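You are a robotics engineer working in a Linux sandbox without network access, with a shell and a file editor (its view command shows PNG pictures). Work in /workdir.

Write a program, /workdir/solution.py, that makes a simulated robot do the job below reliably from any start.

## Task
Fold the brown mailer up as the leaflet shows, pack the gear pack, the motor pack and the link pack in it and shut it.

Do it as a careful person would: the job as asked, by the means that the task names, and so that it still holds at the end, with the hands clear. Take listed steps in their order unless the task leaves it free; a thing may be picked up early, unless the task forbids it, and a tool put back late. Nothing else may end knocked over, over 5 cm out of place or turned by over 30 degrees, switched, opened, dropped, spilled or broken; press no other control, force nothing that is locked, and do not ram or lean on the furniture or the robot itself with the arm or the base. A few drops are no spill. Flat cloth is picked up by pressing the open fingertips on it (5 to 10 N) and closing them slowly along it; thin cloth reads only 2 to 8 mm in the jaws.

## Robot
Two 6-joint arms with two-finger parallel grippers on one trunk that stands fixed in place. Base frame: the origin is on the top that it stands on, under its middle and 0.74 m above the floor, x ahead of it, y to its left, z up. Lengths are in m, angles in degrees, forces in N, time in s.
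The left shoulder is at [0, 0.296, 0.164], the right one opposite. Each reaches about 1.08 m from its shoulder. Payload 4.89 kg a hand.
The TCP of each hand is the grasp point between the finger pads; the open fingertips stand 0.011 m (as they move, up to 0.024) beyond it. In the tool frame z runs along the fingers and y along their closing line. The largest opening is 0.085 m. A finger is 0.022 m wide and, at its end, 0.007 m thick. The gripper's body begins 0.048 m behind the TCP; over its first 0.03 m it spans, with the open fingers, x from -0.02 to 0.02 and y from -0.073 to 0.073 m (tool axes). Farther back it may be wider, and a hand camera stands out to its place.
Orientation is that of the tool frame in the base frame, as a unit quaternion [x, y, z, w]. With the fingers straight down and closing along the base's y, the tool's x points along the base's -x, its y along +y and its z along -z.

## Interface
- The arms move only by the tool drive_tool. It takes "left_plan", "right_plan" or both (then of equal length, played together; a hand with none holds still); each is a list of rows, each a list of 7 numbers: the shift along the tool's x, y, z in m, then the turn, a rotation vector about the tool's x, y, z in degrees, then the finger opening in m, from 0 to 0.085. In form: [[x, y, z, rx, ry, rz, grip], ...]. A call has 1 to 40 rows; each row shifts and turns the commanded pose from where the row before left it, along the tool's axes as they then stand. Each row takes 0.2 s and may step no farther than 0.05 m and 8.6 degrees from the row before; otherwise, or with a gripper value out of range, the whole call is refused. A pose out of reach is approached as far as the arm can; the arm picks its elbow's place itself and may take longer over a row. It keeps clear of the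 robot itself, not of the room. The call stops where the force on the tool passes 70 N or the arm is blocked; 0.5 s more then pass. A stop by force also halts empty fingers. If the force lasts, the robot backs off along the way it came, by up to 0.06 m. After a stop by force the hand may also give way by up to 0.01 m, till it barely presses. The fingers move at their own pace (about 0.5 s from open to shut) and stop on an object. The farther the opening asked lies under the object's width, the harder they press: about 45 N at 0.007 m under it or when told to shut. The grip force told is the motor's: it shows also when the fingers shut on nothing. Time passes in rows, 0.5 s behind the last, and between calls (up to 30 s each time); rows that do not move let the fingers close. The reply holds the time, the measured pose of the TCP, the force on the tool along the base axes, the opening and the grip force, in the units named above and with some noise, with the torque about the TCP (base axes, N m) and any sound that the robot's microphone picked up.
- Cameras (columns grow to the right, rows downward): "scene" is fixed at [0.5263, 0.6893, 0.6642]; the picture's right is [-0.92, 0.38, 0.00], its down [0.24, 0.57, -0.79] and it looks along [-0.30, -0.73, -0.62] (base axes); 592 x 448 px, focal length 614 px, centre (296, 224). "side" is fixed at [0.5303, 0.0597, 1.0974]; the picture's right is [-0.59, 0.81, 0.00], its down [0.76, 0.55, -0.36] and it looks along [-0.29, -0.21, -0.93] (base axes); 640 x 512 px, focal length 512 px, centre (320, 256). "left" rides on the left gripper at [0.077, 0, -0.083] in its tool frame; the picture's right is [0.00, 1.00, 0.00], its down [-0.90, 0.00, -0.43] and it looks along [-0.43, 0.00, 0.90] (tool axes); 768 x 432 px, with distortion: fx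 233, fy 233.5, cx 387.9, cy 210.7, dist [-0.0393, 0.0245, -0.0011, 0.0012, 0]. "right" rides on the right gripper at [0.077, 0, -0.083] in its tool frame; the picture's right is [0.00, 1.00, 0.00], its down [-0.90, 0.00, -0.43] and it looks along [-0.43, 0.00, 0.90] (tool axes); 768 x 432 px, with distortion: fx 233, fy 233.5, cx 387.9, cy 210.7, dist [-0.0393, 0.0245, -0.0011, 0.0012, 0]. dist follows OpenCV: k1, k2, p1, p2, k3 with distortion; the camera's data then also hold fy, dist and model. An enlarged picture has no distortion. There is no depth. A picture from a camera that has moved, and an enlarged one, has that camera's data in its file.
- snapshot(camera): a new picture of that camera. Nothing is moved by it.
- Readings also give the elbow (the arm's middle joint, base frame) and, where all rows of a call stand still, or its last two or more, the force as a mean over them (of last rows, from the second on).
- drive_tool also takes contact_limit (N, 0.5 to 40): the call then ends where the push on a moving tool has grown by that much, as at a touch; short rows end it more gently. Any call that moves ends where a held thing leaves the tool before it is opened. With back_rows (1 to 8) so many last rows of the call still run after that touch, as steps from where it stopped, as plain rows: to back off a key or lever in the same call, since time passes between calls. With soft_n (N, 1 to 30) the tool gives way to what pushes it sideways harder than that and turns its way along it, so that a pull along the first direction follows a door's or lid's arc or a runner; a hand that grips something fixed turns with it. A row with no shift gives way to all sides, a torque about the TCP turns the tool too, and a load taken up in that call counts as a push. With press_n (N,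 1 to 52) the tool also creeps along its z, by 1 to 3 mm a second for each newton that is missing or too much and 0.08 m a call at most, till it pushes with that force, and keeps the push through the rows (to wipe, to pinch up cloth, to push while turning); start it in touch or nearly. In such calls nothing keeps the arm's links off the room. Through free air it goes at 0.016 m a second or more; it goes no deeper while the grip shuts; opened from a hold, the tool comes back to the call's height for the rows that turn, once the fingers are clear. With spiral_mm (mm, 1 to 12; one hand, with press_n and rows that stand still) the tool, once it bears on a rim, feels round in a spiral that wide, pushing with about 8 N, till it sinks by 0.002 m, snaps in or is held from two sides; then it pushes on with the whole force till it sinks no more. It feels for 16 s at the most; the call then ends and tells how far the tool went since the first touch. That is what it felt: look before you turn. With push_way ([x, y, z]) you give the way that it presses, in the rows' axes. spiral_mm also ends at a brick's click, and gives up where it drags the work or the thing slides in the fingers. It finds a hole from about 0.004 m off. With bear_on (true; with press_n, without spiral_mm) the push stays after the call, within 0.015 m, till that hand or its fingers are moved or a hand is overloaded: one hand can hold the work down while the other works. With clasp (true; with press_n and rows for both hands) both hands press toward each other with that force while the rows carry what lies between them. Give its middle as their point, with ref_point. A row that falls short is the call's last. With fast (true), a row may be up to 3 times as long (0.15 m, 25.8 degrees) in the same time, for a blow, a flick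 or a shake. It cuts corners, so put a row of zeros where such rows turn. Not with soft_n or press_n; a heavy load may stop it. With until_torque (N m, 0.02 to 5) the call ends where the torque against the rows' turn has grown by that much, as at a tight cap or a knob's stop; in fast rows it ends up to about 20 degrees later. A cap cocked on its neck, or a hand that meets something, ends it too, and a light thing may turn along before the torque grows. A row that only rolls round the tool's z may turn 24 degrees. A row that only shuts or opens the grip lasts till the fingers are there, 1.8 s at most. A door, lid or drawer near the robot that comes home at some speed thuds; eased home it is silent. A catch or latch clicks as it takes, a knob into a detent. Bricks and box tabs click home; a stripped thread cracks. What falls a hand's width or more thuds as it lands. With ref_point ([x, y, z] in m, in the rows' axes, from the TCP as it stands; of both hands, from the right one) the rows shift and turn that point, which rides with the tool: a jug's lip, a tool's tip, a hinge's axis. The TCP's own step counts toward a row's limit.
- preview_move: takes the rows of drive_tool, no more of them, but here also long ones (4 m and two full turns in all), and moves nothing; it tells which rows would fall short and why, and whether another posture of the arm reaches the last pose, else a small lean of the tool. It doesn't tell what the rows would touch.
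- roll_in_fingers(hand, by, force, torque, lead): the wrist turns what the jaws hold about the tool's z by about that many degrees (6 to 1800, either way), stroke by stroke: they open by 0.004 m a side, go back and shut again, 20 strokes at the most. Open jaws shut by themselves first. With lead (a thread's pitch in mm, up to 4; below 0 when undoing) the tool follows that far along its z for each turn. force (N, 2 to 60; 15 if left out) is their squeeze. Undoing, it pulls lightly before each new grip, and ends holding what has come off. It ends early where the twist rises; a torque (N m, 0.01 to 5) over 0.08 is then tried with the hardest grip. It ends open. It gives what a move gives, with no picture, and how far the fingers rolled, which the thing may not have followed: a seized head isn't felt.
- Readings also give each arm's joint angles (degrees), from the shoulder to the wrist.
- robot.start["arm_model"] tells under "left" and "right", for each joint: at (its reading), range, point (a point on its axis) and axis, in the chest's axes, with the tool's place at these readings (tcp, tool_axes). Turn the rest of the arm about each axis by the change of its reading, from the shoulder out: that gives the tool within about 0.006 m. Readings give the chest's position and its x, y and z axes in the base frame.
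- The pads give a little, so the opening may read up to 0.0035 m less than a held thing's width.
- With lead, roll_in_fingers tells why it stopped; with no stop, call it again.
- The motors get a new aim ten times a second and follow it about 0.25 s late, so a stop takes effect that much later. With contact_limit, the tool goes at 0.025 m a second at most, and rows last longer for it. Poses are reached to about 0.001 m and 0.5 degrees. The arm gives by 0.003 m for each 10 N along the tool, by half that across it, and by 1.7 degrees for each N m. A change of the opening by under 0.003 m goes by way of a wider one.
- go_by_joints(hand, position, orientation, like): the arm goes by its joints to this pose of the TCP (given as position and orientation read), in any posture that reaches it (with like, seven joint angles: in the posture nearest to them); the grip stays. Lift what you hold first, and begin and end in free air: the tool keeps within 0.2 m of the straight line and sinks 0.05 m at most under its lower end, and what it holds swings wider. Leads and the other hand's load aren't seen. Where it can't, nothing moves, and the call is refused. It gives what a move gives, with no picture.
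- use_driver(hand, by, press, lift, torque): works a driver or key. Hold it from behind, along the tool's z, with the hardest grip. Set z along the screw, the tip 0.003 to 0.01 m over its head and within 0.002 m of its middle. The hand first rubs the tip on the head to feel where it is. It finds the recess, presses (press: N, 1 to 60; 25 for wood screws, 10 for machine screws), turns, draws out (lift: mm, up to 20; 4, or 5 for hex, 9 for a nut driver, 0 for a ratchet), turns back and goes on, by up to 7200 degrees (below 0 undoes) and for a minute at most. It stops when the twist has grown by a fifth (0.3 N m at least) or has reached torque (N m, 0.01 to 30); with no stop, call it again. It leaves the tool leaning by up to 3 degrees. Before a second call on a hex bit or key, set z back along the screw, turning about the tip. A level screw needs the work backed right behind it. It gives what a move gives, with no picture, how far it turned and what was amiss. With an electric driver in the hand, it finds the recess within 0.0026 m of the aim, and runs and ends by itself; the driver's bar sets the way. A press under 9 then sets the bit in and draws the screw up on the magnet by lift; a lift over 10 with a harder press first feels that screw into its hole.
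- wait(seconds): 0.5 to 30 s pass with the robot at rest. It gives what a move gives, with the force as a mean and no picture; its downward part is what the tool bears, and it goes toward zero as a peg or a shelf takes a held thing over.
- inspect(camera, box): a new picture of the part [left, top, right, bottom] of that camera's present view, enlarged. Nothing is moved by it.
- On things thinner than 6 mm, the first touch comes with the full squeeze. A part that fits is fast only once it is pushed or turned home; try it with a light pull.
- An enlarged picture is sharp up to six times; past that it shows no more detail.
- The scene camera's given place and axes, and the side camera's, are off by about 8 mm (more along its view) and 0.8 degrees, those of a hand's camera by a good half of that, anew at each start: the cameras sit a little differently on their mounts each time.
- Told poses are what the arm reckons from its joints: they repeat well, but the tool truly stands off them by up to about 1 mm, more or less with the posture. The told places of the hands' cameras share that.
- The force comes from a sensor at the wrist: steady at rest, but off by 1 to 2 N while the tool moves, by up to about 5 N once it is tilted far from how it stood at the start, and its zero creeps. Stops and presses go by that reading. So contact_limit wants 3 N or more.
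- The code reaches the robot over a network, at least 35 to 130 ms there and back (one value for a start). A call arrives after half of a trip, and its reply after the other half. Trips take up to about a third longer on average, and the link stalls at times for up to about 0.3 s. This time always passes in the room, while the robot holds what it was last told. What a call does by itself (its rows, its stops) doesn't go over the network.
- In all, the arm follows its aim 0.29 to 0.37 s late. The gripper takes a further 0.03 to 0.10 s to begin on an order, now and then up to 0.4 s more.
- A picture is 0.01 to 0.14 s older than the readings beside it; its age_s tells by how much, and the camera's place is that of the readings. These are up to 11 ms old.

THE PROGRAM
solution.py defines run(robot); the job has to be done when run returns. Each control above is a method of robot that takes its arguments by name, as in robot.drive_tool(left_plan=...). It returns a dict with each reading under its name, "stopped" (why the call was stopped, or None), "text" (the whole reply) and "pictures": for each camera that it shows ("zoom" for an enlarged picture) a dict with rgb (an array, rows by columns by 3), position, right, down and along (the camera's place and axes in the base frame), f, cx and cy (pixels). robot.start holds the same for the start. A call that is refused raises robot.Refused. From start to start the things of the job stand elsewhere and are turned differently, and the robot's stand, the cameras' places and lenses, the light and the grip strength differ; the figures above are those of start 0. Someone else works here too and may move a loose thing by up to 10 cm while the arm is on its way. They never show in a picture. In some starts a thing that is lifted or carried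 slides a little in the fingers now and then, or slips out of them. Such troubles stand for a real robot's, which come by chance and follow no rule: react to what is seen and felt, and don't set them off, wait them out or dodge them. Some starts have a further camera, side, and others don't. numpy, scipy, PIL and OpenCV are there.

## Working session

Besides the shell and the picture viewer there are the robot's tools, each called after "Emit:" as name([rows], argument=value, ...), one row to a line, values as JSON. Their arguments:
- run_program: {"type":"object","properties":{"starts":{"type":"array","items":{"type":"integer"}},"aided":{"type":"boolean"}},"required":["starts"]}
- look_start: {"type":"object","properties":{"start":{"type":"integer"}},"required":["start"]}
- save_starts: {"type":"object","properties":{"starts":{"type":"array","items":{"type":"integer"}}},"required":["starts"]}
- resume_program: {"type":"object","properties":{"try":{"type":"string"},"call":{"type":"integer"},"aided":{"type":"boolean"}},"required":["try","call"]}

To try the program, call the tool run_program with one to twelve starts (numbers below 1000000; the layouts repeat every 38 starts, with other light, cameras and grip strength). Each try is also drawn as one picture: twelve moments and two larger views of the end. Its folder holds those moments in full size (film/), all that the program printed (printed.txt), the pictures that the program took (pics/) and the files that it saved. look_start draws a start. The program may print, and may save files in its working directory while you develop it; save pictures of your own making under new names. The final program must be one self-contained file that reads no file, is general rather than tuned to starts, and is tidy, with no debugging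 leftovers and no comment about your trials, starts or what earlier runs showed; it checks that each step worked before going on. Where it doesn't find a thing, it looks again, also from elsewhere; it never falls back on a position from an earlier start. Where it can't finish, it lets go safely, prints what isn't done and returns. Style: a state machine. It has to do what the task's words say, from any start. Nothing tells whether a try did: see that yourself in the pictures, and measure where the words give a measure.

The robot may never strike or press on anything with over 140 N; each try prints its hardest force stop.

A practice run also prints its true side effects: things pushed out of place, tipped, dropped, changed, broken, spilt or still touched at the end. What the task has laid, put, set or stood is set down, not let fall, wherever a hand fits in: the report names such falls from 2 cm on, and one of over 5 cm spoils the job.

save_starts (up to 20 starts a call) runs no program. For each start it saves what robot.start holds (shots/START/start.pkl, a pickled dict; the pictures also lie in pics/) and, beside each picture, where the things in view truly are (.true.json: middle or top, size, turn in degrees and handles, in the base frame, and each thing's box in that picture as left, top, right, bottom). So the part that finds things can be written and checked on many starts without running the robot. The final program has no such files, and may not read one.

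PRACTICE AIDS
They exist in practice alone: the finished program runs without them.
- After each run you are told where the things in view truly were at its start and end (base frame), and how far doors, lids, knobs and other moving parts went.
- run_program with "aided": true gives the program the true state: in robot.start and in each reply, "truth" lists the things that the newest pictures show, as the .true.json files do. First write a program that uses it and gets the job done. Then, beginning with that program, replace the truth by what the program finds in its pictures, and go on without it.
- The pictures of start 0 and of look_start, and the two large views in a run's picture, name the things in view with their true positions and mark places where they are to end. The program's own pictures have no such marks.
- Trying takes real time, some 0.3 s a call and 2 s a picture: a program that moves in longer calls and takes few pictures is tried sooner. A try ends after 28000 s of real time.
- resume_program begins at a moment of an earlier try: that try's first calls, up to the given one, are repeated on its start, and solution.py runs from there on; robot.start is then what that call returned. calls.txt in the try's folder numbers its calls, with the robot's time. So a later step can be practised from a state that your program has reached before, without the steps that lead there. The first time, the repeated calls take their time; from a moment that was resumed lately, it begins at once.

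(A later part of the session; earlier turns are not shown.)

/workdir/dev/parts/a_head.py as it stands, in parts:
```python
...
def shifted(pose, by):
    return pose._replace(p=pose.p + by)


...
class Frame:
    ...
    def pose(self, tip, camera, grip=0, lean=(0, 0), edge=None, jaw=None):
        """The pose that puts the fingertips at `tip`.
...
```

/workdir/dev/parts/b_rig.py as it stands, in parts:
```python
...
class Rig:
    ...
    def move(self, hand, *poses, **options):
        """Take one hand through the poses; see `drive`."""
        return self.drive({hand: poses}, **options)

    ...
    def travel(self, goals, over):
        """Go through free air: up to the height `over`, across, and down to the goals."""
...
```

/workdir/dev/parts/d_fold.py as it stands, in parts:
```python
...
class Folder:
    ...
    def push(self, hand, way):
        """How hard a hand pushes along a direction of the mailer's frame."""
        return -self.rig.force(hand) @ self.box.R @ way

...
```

```bash
cd /workdir && cat dev/parts/c_model.py dev/parts/d_fold.py dev/parts/e_lid.py
```

```text
# ---------------------------------------------------------------- the mailer

HALF_LENGTH, HALF_WIDTH, DEPTH = 108.3, 66.5, 73.0
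LID_LENGTH = 129.0


# ---------------------------------------------------------------- folding

class Folder:
    """The strokes that fold the mailer. `box` is where the mailer was last seen."""

    SETTING_ROWS = 22

    # For each angle of an ear: the hand's lean outward and backward, the bearing of its camera, and
    # its tip's height and distance from the crease. A push high up would tip the ear's wall.
    EAR_STROKES = {
        1: ((10, 52, 10, -90, 17, 50), (50, 44, 6, -90, 16, 48), (90, 40, 3, -90, 15, 43),
            (125, 36, -3, -90, 14, 45), (152, 28, -16, -80, 12, 50)),
        -1: ((-45, -11, -11, -115, 22, 50), (0, -3, -15, -90, 17, 50), (45, 10, -11, -45, 16, 50),
             (90, 15, 0, 0, 16, 50), (125, 13, 11, 24, 14, 50), (152, 8, 20, 36, 11, 50))}

    def __init__(self, rig):
        self.rig, self.box = rig, None

    def hand(self, side):
        """The hand that is nearer to this side of the mailer."""
        return HANDS[int(side * self.box.R[1, 0] < 0)]

    def hold_down(self, hand, pose, force=30, over=150):
        self.rig.travel({hand: shifted(pose, 30 * Z)}, over)
        self.rig.move(hand, shifted(pose, 2 * Z))
        self.rig.press(hand, force)
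        if self.rig.force(hand)[2] < force / 2 or abs(self.rig.pose(hand).p[2] - pose.p[2]) > 6:
            raise Trouble('the holding hand does not bear on the card')

    def let_go(self, hand, height=150):
        self.rig.take_stock(hand)
        aim = self.rig.aim[hand]
        self.rig.move(hand, shifted(aim, max(height - aim.p[2], 10) * Z), speed=200)

    def rub_up(self, hand, rim, inward, camera, radius):
        """Find the rim of a flat panel with the side of a fingertip, rub it up and let it go.

        The panel is left with enough of a crease for the fingertip to get under it.
        """
        rig, box = self.rig, self.box

        def at(point):
            return box.pose(point, camera, edge=inward)

        rig.move(hand, at(rim - 7 * inward + 5 * Z))
        rig.move(hand, at(rim - 7 * inward - 2 * Z), speed=8, contact_limit=4)
        level = box.tip(rig.pose(hand))[2] * Z
        for _ in range(3):
            rig.move(hand, at(rim + 5 * inward + level), speed=8, contact_limit=7)
            touch = box.tip(rig.pose(hand), edge=inward)
            rig.move(hand, at(touch + 2 * inward), speed=10)
            if (box.tip(rig.pose(hand), edge=inward) - touch) @ inward < 0.9 and self.push(hand, inward) > 2.5:
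                break
            level = level + 0.2 * Z
        else:
            raise Trouble('the fingertip met no rim')
        arc = [touch + (np.interp(a, (0, 6, 30), (2, 3, 3.4)) + radius * (1 - cos(a))) * inward + radius * sin(a) * Z
               for a in np.linspace(0, 52, 14)]
        rig.move(hand, *map(at, arc), speed=50, flow=True, rest=5)
        held = self.push(hand, inward) > 2.5
        rig.move(hand, at(arc[-1] - 45 * inward), at(rim - 20 * inward + 25 * Z))
        return held, touch

    def pry(self, hand, rim, inward, camera):
        """Where the rim slipped off early: slide one finger under it and bend the panel farther."""
        def at(ahead, height):
            return self.box.pose(rim + ahead * inward + height * Z, camera, 45, -42 * inward[:2], jaw=-inward)

        self.rig.travel({hand: at(-18, 30)}, 70)
        self.rig.move(hand, at(-12, 6))
        if self.rig.move(hand, at(12, 6), speed=20, contact_limit=9):
            self.rig.move(hand, at(-18, 30))
            raise Trouble('the finger did not get under the rim')
        self.rig.move(hand, at(21, 20), at(28, 35), at(37, 45), speed=60, flow=True, rest=6)
        self.rig.move(hand, at(-25, 45))

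    def push(self, hand, way):
        """How hard a hand pushes along a direction of the mailer's frame."""
        return -self.rig.force(hand) @ self.box.R @ way

    def scoop(self, hinge, inward, camera, radius):
        """Poses that bring a leaning fingertip under a raised rim and on to the panel's face."""
        def at(angle, tilt, depth, back=0):
            rim = hinge - (radius * cos(angle) + 1.5 * sin(angle) + back) * inward + radius * sin(angle) * Z
            return self.box.pose(rim + depth * (sin(tilt) * inward - cos(tilt) * Z), camera, 0,
                                 -tilt * inward[:2], edge=inward)

        return [at(20, 24, 14, 18), at(20, 24, 14), at(35, 35, 17), at(50, 40, 19)]

    def wall_point(self, end, x, angle, radius=58):
        """A point on the outside of the front or back wall when that is folded so far."""
        return vec(x, end * (HALF_WIDTH + radius * cos(angle) + 1.5 * sin(angle)),
                   1.5 + radius * sin(angle) - 1.5 * cos(angle))

    def crease_wall(self, hand, at):
        """Push a wall nearly flat on the floor, give the crease time to set and let it come back."""
        self.rig.move(hand, *map(at, np.linspace(70, 169, 16)), speed=60, flow=True, rest=self.SETTING_ROWS)
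        bore = self.push(hand, -Z) > 3
        self.rig.move(hand, *map(at, np.linspace(169, 72, 12)), speed=80, flow=True)
        if not bore:
            raise Trouble('the wall got away from the fingertip')

    def raise_front(self, side):
        rig, box, hand = self.rig, self.box, self.hand(side)
        self.hold_down(other(hand), box.pose((-side * 60, 66, 3), -side * X, 85, (-side * 6, 0), edge=-side * X), 40)
        hinge = vec(side * 45, -HALF_WIDTH, 0)
        rig.travel({hand: box.pose(hinge + (0, -DEPTH - 20, 40), Y)}, 120)
        held, rim = self.rub_up(hand, hinge - DEPTH * Y, Y, Y, DEPTH)
        scoop = self.scoop(hinge, Y, Y, DEPTH)
        if not held:
            self.pry(hand, rim, Y, side * X)
            rig.travel({hand: scoop[0]}, 70)
        rig.move(hand, *scoop, speed=60)
        self.crease_wall(hand, lambda angle: box.pose(self.wall_point(-1, hinge[0], angle, 55), Y, 0,
                                                      (0, np.interp(angle, (70, 150), (-38, -4))), edge=Y))
        self.let_go(hand)

    @staticmethod
    def wall_grip(box, side, grip=0):
        return box.pose((side * 78, -HALF_WIDTH, 48), side * X, grip, (side * 8, 0))

    def slide(self, side, route):
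        """Take the mailer by its front wall and slide it through these frames."""
        rig, hand = self.rig, HANDS[int(side * route[-1].R[1, 0] < 0)]
        ready = self.wall_grip(self.box, side, 36)
        rig.travel({hand: shifted(ready, 45 * Z)}, 120)
        rig.move(hand, ready)
        rig.move(hand, ready._replace(grip=0), rest=1)
        if not 0.8 < rig.pose(hand).grip < 6:
            raise Trouble('the fingers did not close on the front wall')
        rig.move(hand, *[self.wall_grip(frame, side) for frame in route], speed=120, flow=True)
        self.box = route[-1]
        return hand

    def hold_front(self, side):
        """Hold the floor down just behind the front wall, clear of the back wall's sweep."""
        self.hold_down(self.hand(side), self.box.pose((side * 48, -39, 3), -Y, 60), 35)

    def raise_back(self, side):
        rig, box, hand = self.rig, self.box, self.hand(side)

        def under(y, z, tilt=60, x=35, swing=0):
            return box.pose((side * x, y, z), (side * cos(swing), -sin(swing), 0), 0,
                            tilt * vec(side * sin(swing), cos(swing)), edge=-Y)

        def at(angle):
            return under(*self.wall_point(1, 0, angle)[1:], np.interp(angle, (70, 150), (78, 42)))

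        rig.travel({hand: under(305, 40, 66, 118, 55)}, 130)
        rig.move(hand, under(305, -80, 66, 118, 55), under(280, -80, 66, 62, 55), speed=200)
        rig.move(hand, under(268, 0, 72, 60, 55), under(250, 60, 82, 58, 50), under(222, 102, 88, 52, 35),
                 under(200, 88, 88, 45, 15), under(160, 60, 86, 38, 5), under(122, 42, 80), at(70), flow=True)
        self.crease_wall(hand, at)
        rig.move(hand, under(200, 55, 78, 60), under(230, 60, 78, 250), speed=200)
        rig.move(hand, box.pose((side * 280, 150, 90), side * X, 0, (0, 35)),
                 box.pose((side * 250, 0, 110), vec(side, -1, 0)), speed=300, turn=100, fast=True, flow=True)

    def hold_floor(self, side):
        """Hold the floor down between the walls, out of the way of work on the other side."""
        self.hold_down(self.hand(side), self.box.pose((side * 66, 0, 3), side * X, 30, (side * 5, 0), edge=side * X))

    def ear_pose(self, side, end, angle):
        angles, *columns = np.transpose(self.EAR_STROKES[end])
        out, back, camera, height, radius = (np.interp(angle, angles, column) for column in columns)
        ear = vec(side * cos(angle), -end * sin(angle), 0)
        pose = self.box.pose(vec(side * 105, end * HALF_WIDTH, height) + radius * ear,
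                             (side * cos(camera), sin(camera), 0), 0, (side * out, back))
        face = self.box.R @ (side * sin(angle), end * cos(angle), 0)
        return shifted(pose, face * (1.5 + np.abs(face @ pose.R) @ (11, 7, 0)))

    def fold_ear(self, side, end, goal=152):
        rig, box, hand = self.rig, self.box, self.hand(side)
        start = -30 if end > 0 else -62
        stroke = [self.ear_pose(side, end, angle) for angle in np.linspace(start, goal, 24)]
        if end > 0:
            entry = [shifted(stroke[0], box.R @ (side * x, 38, z)) for x, z in ((50, 10), (0, 0))]
        else:
            entry = [shifted(stroke[0], z * Z) for z in (55, 0)]
        rig.travel({hand: entry[0]}, 110)
        rig.move(hand, entry[1], speed=150)
        rig.move(hand, *stroke, speed=70, flow=True, rest=self.SETTING_ROWS)
        rig.move(hand, *stroke[:10:-1], shifted(stroke[11], box.R @ (side * 15, -15 * (end > 0), 70)), flow=True)

    @staticmethod
    def strip_point(side, outer, fold, reach):
        """A point on the inner wall, `reach` from its crease, at these angles of the strip."""
        run = [(DEPTH, outer), (6.7, outer + fold / 4), (reach, outer + fold), (1.5, outer + fold - 90)]
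        return vec(side * (HALF_LENGTH + sum(length * cos(a) for length, a in run)), 0,
                   1.5 + sum(length * sin(a) for length, a in run))

    def crease_inner(self, side):
        """Bend the inner wall up a little. The outer is pinned, or the strip would buckle."""
        rig, box, hand, inward = self.rig, self.box, self.hand(side), -side * X
        edge = vec(side * 259, 10, 0)
        rig.travel({hand: box.pose(edge - 15 * inward + 40 * Z, -inward)}, 110)
        self.hold_down(other(hand), box.pose((side * 150, 0, 3), inward, 60, (-side * 11, 0), edge=inward), 35, 110)
        held, rim = self.rub_up(hand, edge, inward, -inward, 73)
        if not held:
            self.pry(hand, rim, inward, -Y)
            rig.travel({hand: box.pose(edge - 25 * inward + 25 * Z, -inward)}, 70)

    def raise_side(self, side):
        """Bring the outer wall upright by a push low on the inner one, and let it come half way back."""
        rig, box, hand, inward = self.rig, self.box, self.hand(side), -side * X

        def at(outer, fold, reach, tilt):
            return box.pose(self.strip_point(side, outer, fold, reach), -inward, 0, (side * tilt, 0), edge=inward)

        rig.move(hand, *self.scoop(vec(side * 186, 0, 0), inward, -inward, 73), at(0, 72, 50, 40), at(0, 74, 37, 38),
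                 speed=60)
        rig.move(hand, *[at(a, 72, 37, 38 - a / 3.5) for a in np.linspace(8, 86, 9)], speed=70, flow=True, rest=10)
        rig.move(hand, at(75, 62, 37, 14), at(58, 46, 37, 18), at(40, 28, 37, 22), at(30, 20, 37, 24), flow=True)

    def roll_side(self, side):
        """One finger wipes the inner wall over while the other backs the outer; then they close."""
        rig, box, hand, inward = self.rig, self.box, self.hand(side), -side * X

        def pushing(outer, fold, reach, tilt, grip):
            point = self.strip_point(side, outer, fold, reach) + 7 * vec(side * cos(tilt), 0, -sin(tilt))
            point += (0, 22, 7 * sin(max(outer + fold + tilt - 180, 0)))
            return box.pose(point, -Y, grip, (side * tilt, 0), jaw=inward)

        def backing(outer, radius, tilt, grip):
            point = (side * (HALF_LENGTH + radius * cos(outer) + 2 * sin(outer)), 22, radius * sin(outer) - 2 * cos(outer))
            return box.pose(point, -Y, grip, (side * tilt, 0), jaw=-inward)

        rig.move(hand, pushing(32, 22, 42, 36, 52), turn=110, fast=True)
        rig.clicks = 0
        rig.move(hand, pushing(45, 34, 41, 40, 52), pushing(58, 52, 41, 42, 52), pushing(68, 72, 41, 42, 52),
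                 backing(74, 52, 40, 52), backing(82, 52, 32, 52), backing(90, 52, 24, 52), speed=70, flow=True)
        rig.move(hand, backing(90, 44, 14, 48), backing(90, 33, 0, 40), backing(90, 24, 0, 34), backing(90, 16, 0, 28),
                 speed=40)
        rig.move(hand, *[backing(90, 16, 0, grip) for grip in (23, 18, 13)], box.pose((side * 105, 22, 16), -Y, 3), rest=2)
        if rig.pose(hand).grip > 18:
            raise Trouble('the inner wall does not come down')
        rig.move(hand, box.pose((side * 104, 22, 16), -Y, 14), rest=1)
        rig.move(hand, box.pose((side * 104, 22, 35), -Y, 14, (0, -18)),
                 box.pose((side * 104, 22, 38), -Y, 14, (0, -35)), flow=True)

    def seat_side(self, side):
        """Keep the rolled wall between the fingers and press its tabs home with the edge of the palm."""
        rig, hand = self.rig, self.hand(side)
        rig.move(hand, rig.aim[hand]._replace(grip=3), rest=2)
        rig.take_stock(hand)
        astride = shifted(rig.aim[hand], self.box.R @ (0.8 * side, 0, 0))
        for grip in (9, 8, 9.5, 7):
            rig.move(hand, astride._replace(grip=grip), shifted(astride, -9 * Z)._replace(grip=grip), speed=30)
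            for force, squeeze in ((25, 0), (50, 0), (50, 1.5), (50, 5)):
                rig.aim[hand] = rig.aim[hand]._replace(grip=grip - squeeze)
                rig.press(hand, force)
                if rig.clicks and force > 25:
                    return
            rig.move(hand, astride._replace(grip=13), astride, speed=30)
        raise Trouble('the tabs did not click home')

    def hold_ears(self, side):
        """Press on the two ears of a side and draw them together: that sets front and back upright."""
        rig, hand = self.rig, self.hand(side)

        def at(y, height, grip):
            return self.box.pose((side * 107, y, height), side * X, grip)

        rig.travel({hand: at(5, 100, 85)}, 150)
        rig.move(hand, at(5, 80, 85))
        rig.move(hand, *[at(5 - 0.7 * k, 71 - 0.7 * k, 85 - 4 * k) for k in range(7)], speed=15)
        rig.press(hand, 32)


# ---------------------------------------------------------------- the lid

class Closer(Folder):
    """The strokes that shut the mailer. The lid's angle is 0 upright and 90 shut."""

    HINGE = vec(0, 67, 74.5)
    CREASE = HINGE + LID_LENGTH * Z

    def pinch(self, hand, what):
        self.rig.move(hand, regrip(self.rig.aim[hand], 0), rest=2)
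        if not 0.8 < self.rig.pose(hand).grip < 6:
            raise Trouble(f'the fingers did not close on {what}')

    def raise_lid(self, side, angle=-48):
        """Take the lid by a wing and stand it upright."""
        rig, box, hand = self.rig, self.box, self.hand(side)

        def at(angle, grip, back=0):
            pose = box.pose(self.HINGE + (side * 128, 0, 78), Z, grip, (side * 55, 0))
            return box.swung(shifted(pose, -back * pose.R[:, 2]), self.HINGE, angle)

        rig.travel({hand: at(angle, 70, 75)}, 190)
        rig.move(hand, at(angle, 70))
        self.pinch(hand, 'the wing')
        rig.move(hand, *[at(a, 0) for a in np.linspace(angle, 14, 9)], at(0, 0), flow=True)

    def hold_lid(self, side):
        """Reach down over the tuck flap and pinch the upright lid just under it."""
        rig, hand = self.rig, self.hand(side)
        pose = self.box.pose(self.CREASE + (side * 15, 0, -14), side * X, 85)
        rig.travel({hand: shifted(pose, 105 * Z)}, 320)
        rig.move(hand, shifted(pose, 55 * Z))
        rig.move(hand, shifted(pose, 55 * Z)._replace(grip=14),
                 self.box.pose(self.CREASE + (side * 15, 0, -14), side * X, 14), speed=60)
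        self.pinch(hand, 'the lid')

    def fold_wing(self, side):
        rig, box, hand = self.rig, self.box, self.hand(side)

        def at(angle, radius=50):
            point = self.HINGE + (side * (97 + radius * cos(angle)), -radius * sin(angle), 82)
            pose = box.pose(point, -Y, 0, (side * 42, np.interp(angle, (0, 160), (18, -22))))
            face = box.R @ (side * sin(angle), cos(angle), 0)
            return shifted(pose, face * (1.5 + np.abs(face @ pose.R) @ (11, 7, 0)))

        rig.travel({hand: at(-25, 100)}, 190)
        rig.move(hand, at(-25))
        rig.move(hand, *map(at, np.linspace(-20, 167, 20)), speed=70, flow=True, rest=self.SETTING_ROWS)
        bore = self.push(hand, Y) > 2
        rig.move(hand, *map(at, np.linspace(160, 70, 8)), at(55, 100), flow=True)
        if not bore:
            raise Trouble('the wing got away from the fingertip')

    def leave_lid(self, side):
        hand = self.hand(side)
        self.rig.move(hand, self.rig.aim[hand]._replace(grip=40))
        self.let_go(hand, 320)

    def back_stop(self, side):
        """Set a fingertip behind the back wall, so that the mailer cannot dodge the other hand."""
        rig, hand = self.rig, self.hand(side)

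        def at(x, y, z):
            return self.box.pose((side * x, y, z), side * X, 0, (0, 75), edge=-Y)

        rig.move(hand, self.box.pose((side * 230, 120, 150), vec(side, -1, 0), 0, (side * 20, 35)), at(170, 110, 70),
                 speed=250, turn=90, fast=True, flow=True)
        rig.move(hand, at(0, 95, 60), speed=200)
        rig.move(hand, at(0, 68.5, 60), speed=30)

    def fold_tuck(self, side):
        """The hand that holds the lid moves up on to the tuck flap and turns it down."""
        rig, box, hand = self.rig, self.box, self.hand(side)

        def at(lid, tuck, reach=36, grip=0):
            pose = box.pose(self.CREASE + (side * 15, 0, reach), side * X, grip, (side * 20, 0))
            return box.swung(box.swung(pose, self.CREASE, tuck), self.HINGE, lid)

        rig.move(hand, rig.aim[hand]._replace(grip=12), shifted(rig.aim[hand], 45 * Z)._replace(grip=12), at(0, 0, grip=12))
        self.pinch(hand, 'the tuck flap')
        rig.move(hand, *[at(-0.36 * tuck, tuck) for tuck in np.linspace(8, 116, 12)], flow=True, rest=8)
        rig.move(hand, *[at(72 - tuck, tuck) for tuck in np.linspace(108, 60, 7)], flow=True)
        rig.move(hand, at(12, 60, grip=30), at(12, 60, 85, 30))

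    def shut(self, side):
        """One finger pushes the lid down while the other steers the tuck flap in behind the front wall."""
        rig, box, hand = self.rig, self.box, self.hand(side)

        def on_lid(lid, reach=92):
            return self.HINGE + rot(X, lid) @ (0, 1.5, reach)

        def pushing(lid, tilt, grip, reach=92):
            return box.pose(on_lid(lid, reach), side * X, grip, (0, tilt), jaw=Y)

        def astride(lid, tuck, reach):
            span = self.HINGE + rot(X, lid) @ (LID_LENGTH * Z + rot(X, tuck) @ (0, 1.5, reach)) - on_lid(lid)
            return pushing(lid, bearing(-span[1], span[2]), np.linalg.norm(span))

        rig.travel({hand: pushing(-22, 42, 74)}, 290)
        for pose in(pushing(-5, 42, 74), astride(16, 64, 42), astride(26, 76, 42), astride(35, 90, 40),
                 astride(42, 105, 38), astride(50, 116, 34), astride(60, 119, 30), astride(68, 114, 26), astride(74, 104, 20),
                 *[pushing(lid, 0, 44, 98) for lid in (78, 82, 86, 90, 92)]):
            rig.move(hand,pose,speed=60)
        rig.move(hand,rig.aim[hand],rest=self.SETTING_ROWS)
        self.let_go(hand)
```

```bash
cd /workdir && cat dev/e.py dev/e2.py dev/aid.py dev/build dev/p
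```

```text
def stage1(spy,rig,F):
    rig.travel({'left':F.box.pose((120,-160,150),Y)},150)
    F.raise_front(1)
    F.let_go('right',120)
    W=Frame(0,0,0)
    rig.travel({'left':W.pose((330,330,200),-X)},200)
    F.box=b=spy.frame(); c0=b.to_base((0,57,0)); c1=vec(325+57,0,0)
    route=[]
    for k in np.linspace(0,1,30):
        yaw=b.yaw+(270-b.yaw)*k; c=c0+(c1-c0)*min(1,4*k); o=c-rot(Z,yaw)@(0,57,0); route.append(Frame(o[0],o[1],yaw))
    h=F.slide(1,route)
    F.box=spy.frame()
    F.hold_front(-1)
    rig.move(h,rig.aim[h]._replace(grip=30)); F.let_go(h)
    F.box=spy.frame()
    F.raise_back(1)
def hold(spy,rig,F,side):
    F.box=spy.frame(); F.let_go(F.hand(side),110); F.hold_floor(side); F.box=spy.frame()
def away(spy,rig,F,side):
    h=F.hand(side); F.let_go(h,110); rig.travel({h:F.box.pose((side*230,-20,110),vec(side,-1,0))},110)
def ears(spy,rig,F,side):
    hold(spy,rig,F,-side)
    F.fold_ear(side,-1); F.fold_ear(side,1)
def sides(spy,rig,F,side):
    F.let_go(F.hand(-side),110); F.box=spy.frame(); F.crease_inner(side); hold(spy,rig,F,-side); F.raise_side(side)
def stage2(spy,rig,F):
    ears(spy,rig,F,1); away(spy,rig,F,-1); ears(spy,rig,F,-1)
def stage3(spy,rig,F):
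    sides(spy,rig,F,-1); away(spy,rig,F,1); F.let_go('left',170); sides(spy,rig,F,1)
def stage4(spy,rig,F):
    F.let_go('left',110); F.hold_ears(-1); F.roll_side(1)
    F.let_go('left',170); F.seat_side(1); rig.press('right',30); F.box=spy.frame()
    rig.travel({'left':F.box.pose((-215,22,66),-X,0,(-24,0))},170); F.roll_side(-1); F.seat_side(-1)
    for side in(-1,1):
        h=F.hand(side); rig.take_stock(h); a=rig.aim[h]; rig.move(h,shifted(a,6*Z)._replace(grip=15),shifted(a,12*Z)._replace(grip=26),speed=20); F.let_go(h,170)
def stage6(spy,rig,F):
    F.box=spy.frame(); F.raise_lid(1); F.hold_lid(-1)
    a=rig.aim['right']._replace(grip=30); rig.move('right',a,shifted(a,-70*a.R[:,2]))
    F.fold_wing(1); F.leave_lid(-1); rig.travel({'left':F.box.pose((-230,90,200),-Y,0,(-40,15))},320)
    F.hold_lid(1); F.fold_wing(-1)
def stage7(spy,rig,F):
    F.box=spy.frame(); F.back_stop(-1); F.fold_tuck(1)
def stage8(spy,rig,F):
    F.shut(1); rig.move('left',shifted(rig.aim['left'],F.box.R@(0,30,0))); F.let_go('left')
def run(robot):
    spy=Spy(robot); rig=Rig(spy); F=Closer(rig); F.box=spy.frame()
    try:
        stage1(spy,rig,F); stage2(spy,rig,F); stage3(spy,rig,F); stage4(spy,rig,F)
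    except Trouble as e: print('TROUBLE',e)
    quiet()

def stage1(spy,rig,F):
    rig.travel({'left':F.box.pose((120,-160,150),Y)},150)
    F.raise_front(1)
    F.let_go('right',120)
    W=Frame(0,0,0)
    rig.travel({'left':W.pose((330,330,200),-X)},200)
    F.box=b=spy.frame(); c0=b.to_base((0,57,0)); c1=vec(325+57,0,0)
    route=[]
    for k in np.linspace(0,1,30):
        yaw=b.yaw+(270-b.yaw)*k; c=c0+(c1-c0)*min(1,4*k); o=c-rot(Z,yaw)@(0,57,0); route.append(Frame(o[0],o[1],yaw))
    h=F.slide(1,route)
    F.box=spy.frame()
    F.hold_front(-1)
    rig.move(h,rig.aim[h]._replace(grip=30)); F.let_go(h)
    F.box=spy.frame()
    F.raise_back(1)
def hold(spy,rig,F,side):
    F.box=spy.frame(); F.let_go(F.hand(side),110); F.hold_floor(side); F.box=spy.frame()
def away(spy,rig,F,side):
    h=F.hand(side); F.let_go(h,110); rig.travel({h:F.box.pose((side*230,-20,110),vec(side,-1,0))},110)
def ears(spy,rig,F,side):
    hold(spy,rig,F,-side)
    F.fold_ear(side,-1); F.fold_ear(side,1)
def sides(spy,rig,F,side):
    F.let_go(F.hand(-side),110); F.box=spy.frame(); F.crease_inner(side); hold(spy,rig,F,-side); F.raise_side(side)
def stage2(spy,rig,F):
    ears(spy,rig,F,1); away(spy,rig,F,-1); ears(spy,rig,F,-1)
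def stage3(spy,rig,F):
    sides(spy,rig,F,-1); away(spy,rig,F,1); F.let_go('left',170); sides(spy,rig,F,1)
def stage4(spy,rig,F):
    F.let_go('left',110); F.hold_ears(-1); F.roll_side(1)
    F.let_go('left',170); F.seat_side(1); rig.press('right',30); F.box=spy.frame()
    rig.travel({'left':F.box.pose((-215,22,66),-X,0,(-24,0))},170); F.roll_side(-1); F.seat_side(-1)
    for side in(-1,1):
        h=F.hand(side); rig.take_stock(h); a=rig.aim[h]; rig.move(h,shifted(a,6*Z)._replace(grip=15),shifted(a,12*Z)._replace(grip=26),speed=20); F.let_go(h,170)
def stage6(spy,rig,F):
    F.box=spy.frame(); F.raise_lid(1); F.hold_lid(-1)
    a=rig.aim['right']._replace(grip=30); rig.move('right',a,shifted(a,-70*a.R[:,2]))
    F.fold_wing(1); F.leave_lid(-1); rig.travel({'left':F.box.pose((-230,90,200),-Y,0,(-40,15))},320)
    F.hold_lid(1); F.fold_wing(-1)
def stage7(spy,rig,F):
    F.box=spy.frame(); F.back_stop(-1); F.fold_tuck(1)
def stage8(spy,rig,F):
    F.shut(1); rig.move('left',shifted(rig.aim['left'],F.box.R@(0,30,0))); F.let_go('left')
def run(robot):
    spy=Spy(robot); rig=Rig(spy); F=Closer(rig); F.box=spy.frame()
    try: stage6(spy,rig,F); stage7(spy,rig,F); stage8(spy,rig,F); spy.wait(seconds=20); print(spy.state())
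    except Trouble as e: print('TROUBLE',e)
    quiet()
np.set_printoptions(precision=1,suppress=True,linewidth=220)
class Spy:
    """dev wrapper: keeps truth, logs every call"""
    def __init__(s,robot,log=True):
        s.r=robot; s.start=robot.start; s.Refused=robot.Refused; s.T={}; s.log=log; s.n=0; s.shown={}; s.note(robot.start); s.after=None
    def note(s,r):
        for t in r.get('truth') or []: s.T[t['name'].replace('brown mailer ','')]=t
        return r
    def frame(s,n='brown mailer'):
        m=s.T[n]; return Frame(m['centre'][0]*1000,m['centre'][1]*1000,m['yaw'])
    def state(s):
        out=[]
        for n,t in s.T.items():
            if 'now' in t:
                if abs(t['now']-s.shown.get(n,0))>0.7: s.shown[n]=t['now']; out.append(''.join(w[0] for w in n.split()).upper()+f"={t['now']:.0f}")
            elif 'tilt' in t and n.endswith(('mailer','pack')):
                k=(*[round(c*1000) for c in t['centre']],round(t['yaw']),t['tilt'])
                if k!=s.shown.get(n): s.shown[n]=k; out.append(n[:5]+str(k).replace(' ',''))
        return ' '.join(out)
    def drive_tool(s,**k):
        r=s.note(s.r.drive_tool(**k)); s.n+=1
        if s.log:
            import sys
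            f=sys._getframe(1)
            while f.f_code.co_name in('_send','drive','move','travel','press'): f=f.f_back
            B=s.frame() if 'brown mailer' in s.T else Frame(0,0,0); txt=''
            for h in HANDS:
                if h+'_plan' in k:
                    P=Pose(np.array(r[h+'_position'])*1000,Rotation.from_quat(r[h+'_orientation']).as_matrix(),r[h+'_width']*1000)
                    txt+=f" {h[0].upper()}({','.join('%.1f'%v for v in B.tip(P))}) F({','.join('%.0f'%v for v in np.array(r[h+'_ft_force'])@B.R)}) w{P.grip:.0f}"
            st=r['stopped'] or ''; st='TOUCH' if 'as much as' in st else st[:90]
            snd=' '.join(l for l in r['text'].split('\n') if re.search('click|thud|sound|hear|crack',l))[-100:]
            print(f"{s.n} {r['t']:.0f}s {f.f_code.co_name}{txt} {st} {snd} | {s.state()}")
        if s.after: s.after()
        return r
    def __getattr__(s,n):
        def f(**k):
            s.n+=1; return s.note(getattr(s.r,n)(**k))
        return f
def quiet(): print(' '*2600)
#!/bin/bash
# dev/build [experiment file]: without one, the final program
cd /workdir
if [ -n "$1" ]; then cat dev/parts/[a-h]_*.py dev/aid.py "$1" > solution.py; else cat dev/parts/*.py > solution.py; fi
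python3 -m py_compile solution.py && wc -l solution.py; rm -rf __pycache__
#!/bin/bash
d=$(ls -d /workdir/runs/*/ | tail -${1:-1}); for x in $d; do echo "== $x"; sed 's/ *$//' $x/printed.txt | cut -c1-${W:-420} | grep -v '^$'; done
```

Emit:
resume_program(try="021_start34", call=151, aided=true)

```text
start 34: the program ran to its end; ended at 365 s after 13 calls; force stops 0; side effects: order lid is still touched; order flap is still touched; picture: runs/022_start34/film.png
truly, at the start (base frame, m): brown mailer middle [0.26, -0.001, 0.002], turned 99.0 degrees; gear pack middle [0.228, -0.367, 0.008], turned 108.0 degrees; brown mailer inside top [0.256, -0.002, 0.003], turned 99.0 degrees; motor pack middle [0.28, 0.397, 0.009], turned -139.0 degrees; link pack middle [0.035, 0.277, 0.008], turned -103.0 degrees; brown mailer left front ear middle [0.382, -0.118, 0.002], turned to -0.0 degrees (shut 90.0, open 0.0); brown mailer front wall middle [0.361, 0.016, 0.002], turned to 0.0 degrees (shut 90.0, open 0.0); brown mailer left outer wall middle [0.283, -0.144, 0.002], turned to 0.0 degrees (shut 90.0, open 0.0); brown mailer left wall top middle [0.289, -0.183, 0.002], turned to 0.0 degrees (shut 90.0, open 0.0); brown mailer left inner wall middle [0.296, -0.222, 0.002], turned to 0.0 degrees (shut 90.0, open 0.0); brown mailer right front ear middle [0.338, 0.149, 0.002], turned to -0.0 degrees (shut 90.0, open 0.0)
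truly, at the end (base frame, m): brown mailer middle [0.32, -0.001, 0.018], turned -89.0 degrees; gear pack middle [0.228, -0.367, 0.008], turned 108.0 degrees; brown mailer inside top [0.324, -0.001, 0.019], turned -89.0 degrees; motor pack middle [0.28, 0.397, 0.009], turned -139.0 degrees; link pack middle [0.035, 0.277, 0.008], turned -103.0 degrees; brown mailer tuck flap middle [0.396, 0.0, 0.232], turned to -5.3 degrees (shut 90.0, open 0.0); brown mailer lid middle [0.402, 0.0, 0.135], turned to 25.3 degrees (shut 90.0, open 0.0); brown mailer right lid wing middle [0.376, -0.096, 0.133], turned to 93.3 degrees (shut 90.0, open 0.0); brown mailer right wall top middle [0.339, -0.106, 0.089], turned to 89.2 degrees (shut 90.0, open 0.0); brown mailer left lid wing middle [0.401, 0.125, 0.135], turned to 0.1 degrees (shut 90.0, open 0.0); brown mailer right front ear middle [0.295, -0.106, 0.061], turned to 89.6 degrees (shut 90.0, open 0.0); brown mailer right outer wall middle [0.33, -0.109, 0.054], turned to 89.6 degrees (shut 90.0, open 0.0); brown mailer right inner wall middle [0.33, -0.102, 0.054], turned to 90.2 degrees (shut 90.0, open 0.0); brown mailer right back ear middle [0.369, -0.105, 0.045], turned to 89.6 degrees (shut 90.0, open 0.0); brown mailer left wall top middle [0.337, 0.105, 0.089], turned to 92.4 degrees (shut 90.0, open 0.0); brown mailer back wall middle [0.397, 0.0, 0.036], turned to 84.9 degrees (shut 90.0, open 0.0)
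truly, parts that move: brown mailer left front ear turns from 90 (shut) to 0 (open) degrees: -0 at the start, -0 to 90 on the way, 89.6 at the end; brown mailer front wall turns from 90 (shut) to 0 (open) degrees: 0 at the start, 0 to 92 on the way, 91 at the end; brown mailer left outer wall turns from 90 (shut) to 0 (open) degrees: 0 at the start, 0 to 90.3 on the way, 89.6 at the end; brown mailer left wall top turns from 90 (shut) to 0 (open) degrees: 0 at the start, 0 to 93.5 on the way, 92.4 at the end; brown mailer left inner wall turns from 90 (shut) to 0 (open) degrees: 0 at the start, 0 to 109.1 on the way, 87 at the end; brown mailer right front ear turns from 90 (shut) to 0 (open) degrees: -0 at the start, -0 to 90 on the way, 89.6 at the end; brown mailer right inner wall turns from 90 (shut) to 0 (open) degrees: 20.6 at the start, 20.5 to 120 on the way, 90.2 at the end; brown mailer right wall top turns from 90 (shut) to 0 (open) degrees: 7.9 at the start, 7.9 to 90.4 on the way, 89.2 at the end
```

```bash
cd /workdir && W=220 dev/p && ls runs/022_start34 runs/022_start34/film
```

```text
== /workdir/runs/022_start34/
1 335s raise_lid R(189.5,157.3,156.4) F(1,-1,0) w70   | brown(328,1,2,-89,0) gear (228,-367,8,108,0) motor(280,397,9,-139,0) link (35,277,8,-103,0) RWT=90 LWT=92 RIW=90 ROW=90 LIW=87 LOW=90 RBE=90 LBE=90 RFE=90 LFE=90 L=
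2 336s raise_lid R(128.0,124.8,127.3) F(1,-0,0) w70   | TF=-1
3 338s pinch R(123.6,127.4,127.1) F(1,-0,-0) w3   | brown(328,-1,4,-90,1) RLW=-1 L=-43
4 340s raise_lid R(125.0,70.6,152.1) F(1,-0,-0) w3   | brown(324,-2,4,-89,2) RLW=-0 L=2
5 344s hold_lid L(-18.4,70.5,295.1) F(-0,1,0) w85   |
6 345s hold_lid L(-18.4,70.7,244.2) F(0,1,1) w85   |
7 348s hold_lid L(-20.5,75.5,198.4) F(-3,1,20) w14   | brown(321,-5,3,-89,1) L=4
8 349s pinch L(-19.6,76.0,198.5) F(-2,-0,22) w3   | brown(320,-4,4,-89,2) L=5 TF=1
9 351s stage6 R(183.9,73.1,192.9) F(1,-0,0) w30   | brown(322,-1,17,-89,13) L=24 TF=-5
10 353s fold_wing R(179.8,127.8,157.0) F(1,0,-0) w0   | brown(322,-1,17,-89,14)
11 355s fold_wing R(134.3,107.4,156.8) F(1,0,-0) w0   |
12 362s fold_wing R(48.9,51.7,156.4) F(2,-1,-0) w0   | brown(320,-1,18,-89,15) RLW=161 L=25
13 364s fold_wing R(161.9,-0.6,156.8) F(1,-0,0) w0   | RLW=93
TROUBLE the wing got away from the fingertip
runs/022_start34:
calls.txt
film
film.png
printed.txt
solution.py

runs/022_start34/film:
00_260s.png
01_276s.png
02_276s.png
03_292s.png
04_308s.png
05_308s.png
06_324s.png
07_324s.png
08_344s.png
09_362s.png
10_362s.png
11_365s.png
```

View /workdir/runs/022_start34/film.png

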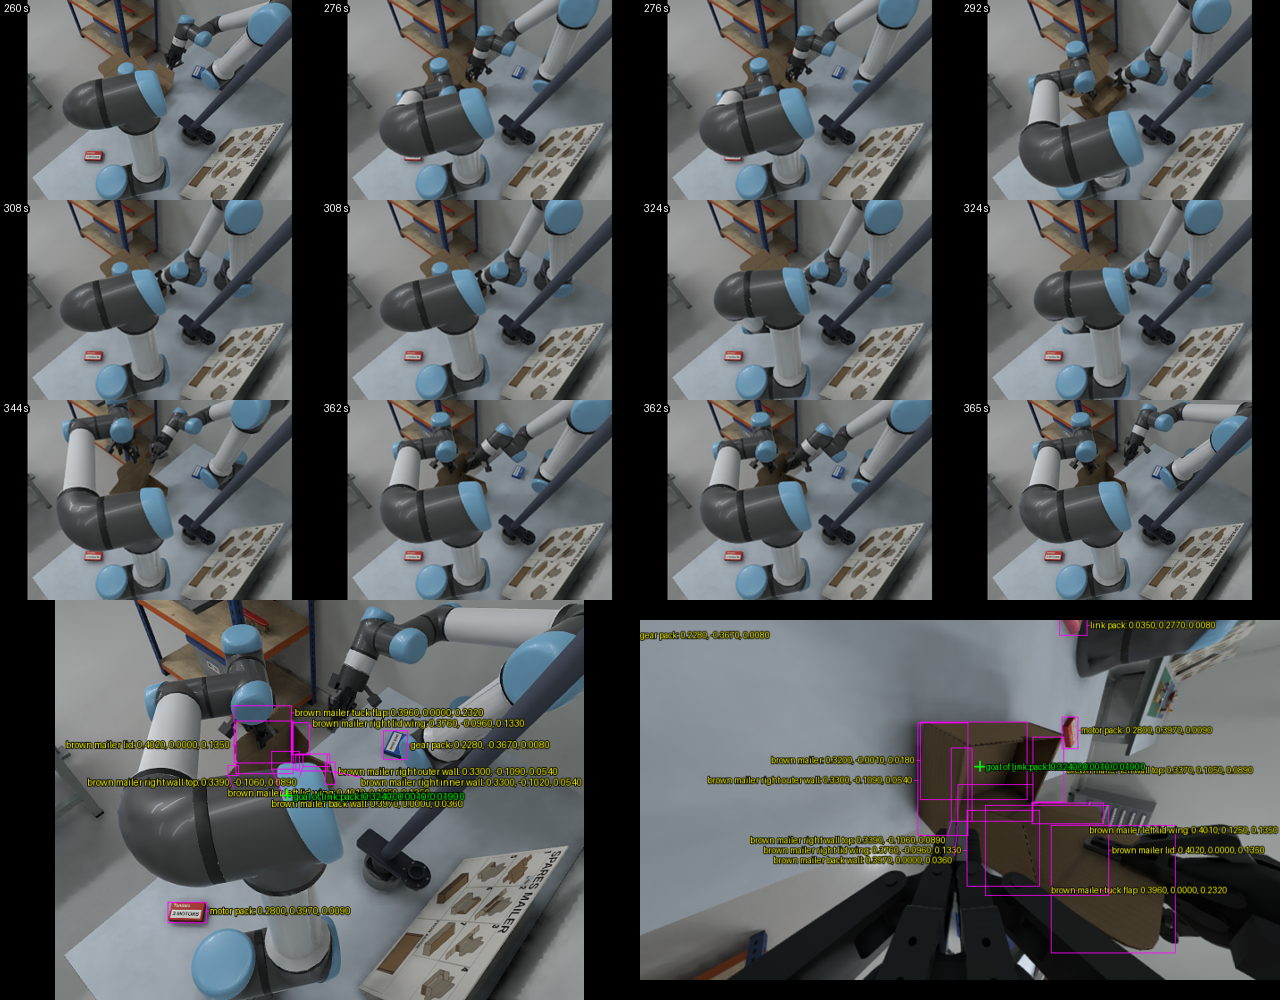

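```bash
cd /workdir && python3 - <<'E'
p='dev/parts/e_lid.py'; s=open(p).read()
s=s.replace('''        pose = self.box.pose(self.CREASE + (side * 15, 0, -14), side * X, 85)
        rig.travel({hand: shifted(pose, 105 * Z)}, 320)
        rig.move(hand, shifted(pose, 55 * Z))
        rig.move(hand, shifted(pose, 55 * Z)._replace(grip=14),
                 self.box.pose(self.CREASE + (side * 15, 0, -14), side * X, 14), speed=60)
''','''
        def at(height, grip):
            return self.box.pose(self.CREASE + (side * 15, 3, height), side * X, grip)

        rig.travel({hand: at(90, 85)}, 320)
        rig.move(hand, at(42, 85))
        rig.move(hand, at(38, 14), at(8, 14), speed=60)
''')
s=s.replace("bore = self.push(hand, Y) > 2\n","bore = self.push(hand, Y) > -5\n")
s=s.replace("shifted(rig.aim[hand], 45 * Z)._replace(grip=12)","shifted(rig.aim[hand], 25 * Z)._replace(grip=12)")
open(p,'w').write(s)
E
dev/build dev/e2.py
```

```text
831 solution.py
```

Emit:
resume_program(try="021_start34", call=151, aided=true)

```text
start 34: the program ran to its end; ended at 458 s after 54 calls; force stops 0; side effects: none; picture: runs/023_start34/film.png
truly, at the start (base frame, m): brown mailer middle [0.26, -0.001, 0.002], turned 99.0 degrees; gear pack middle [0.228, -0.367, 0.008], turned 108.0 degrees; brown mailer inside top [0.256, -0.002, 0.003], turned 99.0 degrees; motor pack middle [0.28, 0.397, 0.009], turned -139.0 degrees; link pack middle [0.035, 0.277, 0.008], turned -103.0 degrees; brown mailer left front ear middle [0.382, -0.118, 0.002], turned to -0.0 degrees (shut 90.0, open 0.0); brown mailer front wall middle [0.361, 0.016, 0.002], turned to 0.0 degrees (shut 90.0, open 0.0); brown mailer left outer wall middle [0.283, -0.144, 0.002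], turned to 0.0 degrees (shut 90.0, open 0.0); brown mailer left wall top middle [0.289, -0.183, 0.002], turned to 0.0 degrees (shut 90.0, open 0.0); brown mailer left inner wall middle [0.296, -0.222, 0.002], turned to 0.0 degrees (shut 90.0, open 0.0); brown mailer right front ear middle [0.338, 0.149, 0.002], turned to -0.0 degrees (shut 90.0, open 0.0)
truly, at the end (base frame, m): brown mailer middle [0.314, -0.013, 0.002], turned -89.0 degrees; gear pack middle [0.228, -0.367, 0.008], turned 108.0 degrees; brown mailer inside top [0.318, -0.013, 0.003], turned -89.0 degrees; motor pack middle [0.28, 0.397, 0.009], turned -139.0 degrees; brown mailer lid middle [0.318, -0.013, 0.072], turned to 94.1 degrees (shut 90.0, open 0.0); brown mailer front wall middle [0.248, -0.014, 0.038], turned to 90.9 degrees (shut 90.0, open 0.0); brown mailer tuck flap middle [0.252, -0.014, 0.037], turned to 85.3 degrees (shut 90.0, open 0.0); brown mailer left wall top middle [0.311, 0.093, 0.074], turned to 92.3 degrees (shut 90.0, open 0.0); brown mailer back wall middle [0.381, -0.011, 0.038], turned to 87.9 degrees (shut 90.0, open 0.0); brown mailer left lid wing middle [0.316, 0.082, 0.045], turned to 95.4 degrees (shut 90.0, open 0.0); brown mailer right wall top middle [0.316, -0.118, 0.075], turned to 89.3 degrees (shut 90.0, open 0.0); brown mailer left front ear middle [0.275, 0.092, 0.036], turned to 89.6 degrees (shut 90.0, open 0.0); brown mailer left inner wall middle [0.311, 0.089, 0.038], turned to 87.1 degrees (shut 90.0, open 0.0); brown mailer left outer wall middle [0.311, 0.096, 0.038], turned to 89.6 degrees (shut 90.0, open 0.0); brown mailer right lid wing middle [0.32, -0.107, 0.045], turned to 94.8 degrees (shut 90.0, open 0.0); brown mailer right inner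 wall middle [0.316, -0.114, 0.039], turned to 90.2 degrees (shut 90.0, open 0.0)
truly, parts that move: brown mailer left front ear turns from 90 (shut) to 0 (open) degrees: -0 at the start, -0 to 89.6 on the way, 89.6 at the end; brown mailer front wall turns from 90 (shut) to 0 (open) degrees: 0 at the start, 0 to 91 on the way, 90.9 at the end; brown mailer left outer wall turns from 90 (shut) to 0 (open) degrees: 0 at the start, 0 to 89.6 on the way, 89.6 at the end; brown mailer left wall top turns from 90 (shut) to 0 (open) degrees: 0 at the start, 0 to 92.5 on the way, 92.3 at the end; brown mailer left inner wall turns from 90 (shut) to 0 (open) degrees: 0 at the start, 0 to 87.1 on the way, 87.1 at the end; brown mailer right front ear turns from 90 (shut) to 0 (open) degrees: -0 at the start, -0 to 89.6 on the way, 89.6 at the end; brown mailer right wall top turns from 90 (shut) to 0 (open) degrees: 89.5 at the start, 89.3 to 89.5 on the way, 89.3 at the end; brown mailer left lid wing turns from 90 (shut) to 0 (open) degrees: 0.1 at the start, 0.1 to 165.4 on the way, 95.4 at the end
```

```bash
cd /workdir && W=220 dev/p
```

```text
== /workdir/runs/023_start34/
1 335s raise_lid R(189.6,157.6,156.3) F(1,-1,0) w70   | brown(328,1,2,-89,0) gear (228,-367,8,108,0) motor(280,397,9,-139,0) RWT=90 LWT=92 RIW=90 ROW=90 LIW=87 LOW=90 RBE=90 LBE=90 RFE=90 LFE=90 L=-46 BW=85 FW=91 TF=-1
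2 336s raise_lid R(128.4,124.9,126.8) F(1,-0,-0) w70   |
3 338s pinch R(124.4,128.4,126.5) F(1,0,0) w3   | brown(327,-1,3,-90,1) RLW=-1 L=-44
4 340s raise_lid R(125.6,70.6,152.2) F(1,-0,-0) w3   | brown(324,-1,4,-89,2) RLW=0 L=3
5 344s hold_lid L(-17.2,72.9,294.0) F(-0,1,0) w85   | brown(325,-1,4,-89,2)
6 345s hold_lid L(-17.2,73.0,245.8) F(-0,1,1) w85   |
7 347s hold_lid L(-17.3,72.6,211.5) F(0,1,0) w14   |
8 348s pinch L(-17.5,71.0,211.6) F(-0,-0,1) w3   | brown(326,0,4,-90,2) TF=0
9 350s stage6 R(183.9,68.9,193.3) F(1,-0,-0) w30   | brown(326,-1,4,-89,2)
10 353s fold_wing R(179.7,124.3,156.1) F(1,-0,-0) w0   |
11 354s fold_wing R(134.4,103.1,157.1) F(1,0,-1) w0   |
12 362s fold_wing R(49.2,48.7,156.5) F(2,-1,-0) w0   | brown(323,-1,4,-89,2) RLW=164 L=1 TF=2
13 364s fold_wing R(161.7,-3.6,156.5) F(1,-0,-0) w0   | RLW=95
14 365s leave_lid L(-17.2,75.6,213.5) F(-0,1,0) w40   | brown(322,-1,2,-89,0) L=-2 TF=2
15 366s let_go L(-17.0,76.7,298.0) F(0,1,-1) w40   | brown(321,-1,2,-89,0) L=-5
16 369s stage6 L(-232.2,97.3,201.1) F(0,1,1) w0   |
17 372s hold_lid R(13.0,77.1,292.9) F(1,-0,-0) w85   |
18 373s hold_lid R(12.8,77.6,245.5) F(0,-0,-1) w85   |
19 375s hold_lid R(12.9,77.5,210.6) F(1,0,-0) w14   | L=1
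20 376s pinch R(13.0,79.4,210.7) F(1,-0,-0) w3   | brown(319,-1,2,-89,0) L=2 TF=2
21 378s fold_wing L(-183.7,130.6,156.9) F(-1,0,2) w0   | brown(320,-1,2,-89,0)
22 379s fold_wing L(-138.3,109.2,156.7) F(-1,1,1) w0   |
23 387s fold_wing L(-53.1,54.5,157.1) F(-1,-0,0) w0   | brown(318,-1,2,-89,0) LLW=165 TF=3
24 389s fold_wing L(-165.8,1.2,157.4) F(0,0,1) w0   | brown(319,-1,2,-89,0) LLW=96
25 391s back_stop L(-170.8,112.2,63.2) F(-0,1,3) w0   |
26 392s back_stop L(-0.6,96.5,52.6) F(-0,1,3) w0   |
27 394s back_stop L(-0.5,73.4,53.2) F(0,1,3) w0   | brown(316,-1,2,-89,0) L=0
28 396s fold_tuck R(3.2,81.9,239.9) F(1,1,-1) w12   | brown(305,-7,2,-93,0) TF=1
29 398s pinch R(1.9,81.7,239.7) F(1,0,2) w3   | brown(305,-14,2,-89,0) TF=4
30 402s fold_tuck R(2.3,137.3,180.4) F(2,-1,1) w3   | brown(300,-14,23,-89,19) L=-14 TF=112
31 404s fold_tuck R(2.6,16.7,212.7) F(1,0,4) w3   | brown(309,-14,2,-89,0) L=14 TF=64
32 406s fold_tuck R(2.2,-26.8,226.3) F(1,0,-1) w30   | brown(306,-14,2,-89,0) L=-3 TF=60
33 410s shut R(-14.0,88.9,184.7) F(-1,-1,2) w75   | brown(306,-15,3,-89,1) TF=87
34 412s shut R(-14.0,63.1,190.4) F(-0,0,-0) w74   | brown(306,-15,2,-89,0) L=7 TF=70
35 413s shut R(-12.3,37.3,185.2) F(0,0,-0) w69   | brown(300,-14,2,-88,0) L=16
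36 414s shut R(-12.4,18.0,171.1) F(-0,-0,1) w65   | brown(301,-14,2,-88,0) L=27 TF=85
37 415s shut R(-12.9,-8.0,155.0) F(1,-0,1) w57   | brown(315,-14,2,-88,0) L=41 TF=86
38 417s shut R(-12.1,-16.7,143.1) F(1,-2,1) w49 stopped in row 2 (right hand): the held thing left the tool; the commanded pose is now the  | brown(318,-13,2,-89,0) L=48 BW=86 TF=98
39 418s shut R(-12.6,-16.3,142.0) F(2,-2,2) w49   |
40 419s shut R(-12.6,-22.2,130.1) F(1,-1,2) w39   | brown(319,-13,2,-89,0) L=54 BW=87 TF=111
41 420s shut R(-12.7,-29.7,116.2) F(1,-3,2) w39   | L=63 TF=109
42 421s shut R(-12.8,-35.4,109.2) F(1,-3,1) w41 stopped in row 2 (right hand): the held thing left the tool; the commanded pose is now the  | brown(320,-13,2,-89,0) L=67 TF=102
43 422s shut R(-12.8,-36.3,104.2) F(-0,-3,1) w41   | brown(320,-14,2,-89,0) L=70
44 423s shut R(-12.9,-39.8,95.8) F(-0,-0,2) w40   | L=76 TF=99
45 425s shut R(-11.6,-44.6,96.7) F(1,0,1) w44   | brown(314,-13,2,-89,0) L=79 BW=88 TF=98
46 426s shut R(-11.8,-45.9,90.4) F(2,-0,2) w44   | L=83 TF=95
47 426s shut R(-11.7,-46.5,83.0) F(1,0,1) w44   | brown(313,-13,2,-89,0) L=88 TF=92
48 427s shut R(-11.6,-47.5,75.8) F(0,-1,1) w44   | brown(314,-13,2,-89,0) L=92 TF=87
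49 428s shut R(-11.7,-47.5,73.1) F(1,-0,1) w44   | L=94 TF=85
50 434s shut R(-11.7,-47.5,73.1) F(1,0,2) w44   |
51 435s let_go R(-12.0,-47.2,127.9) F(1,0,-1) w44   |
52 436s stage8 L(-12.7,106.8,53.2) F(-0,0,3) w0   |
53 437s let_go L(-12.6,106.8,144.0) F(-0,0,2) w0   |
```

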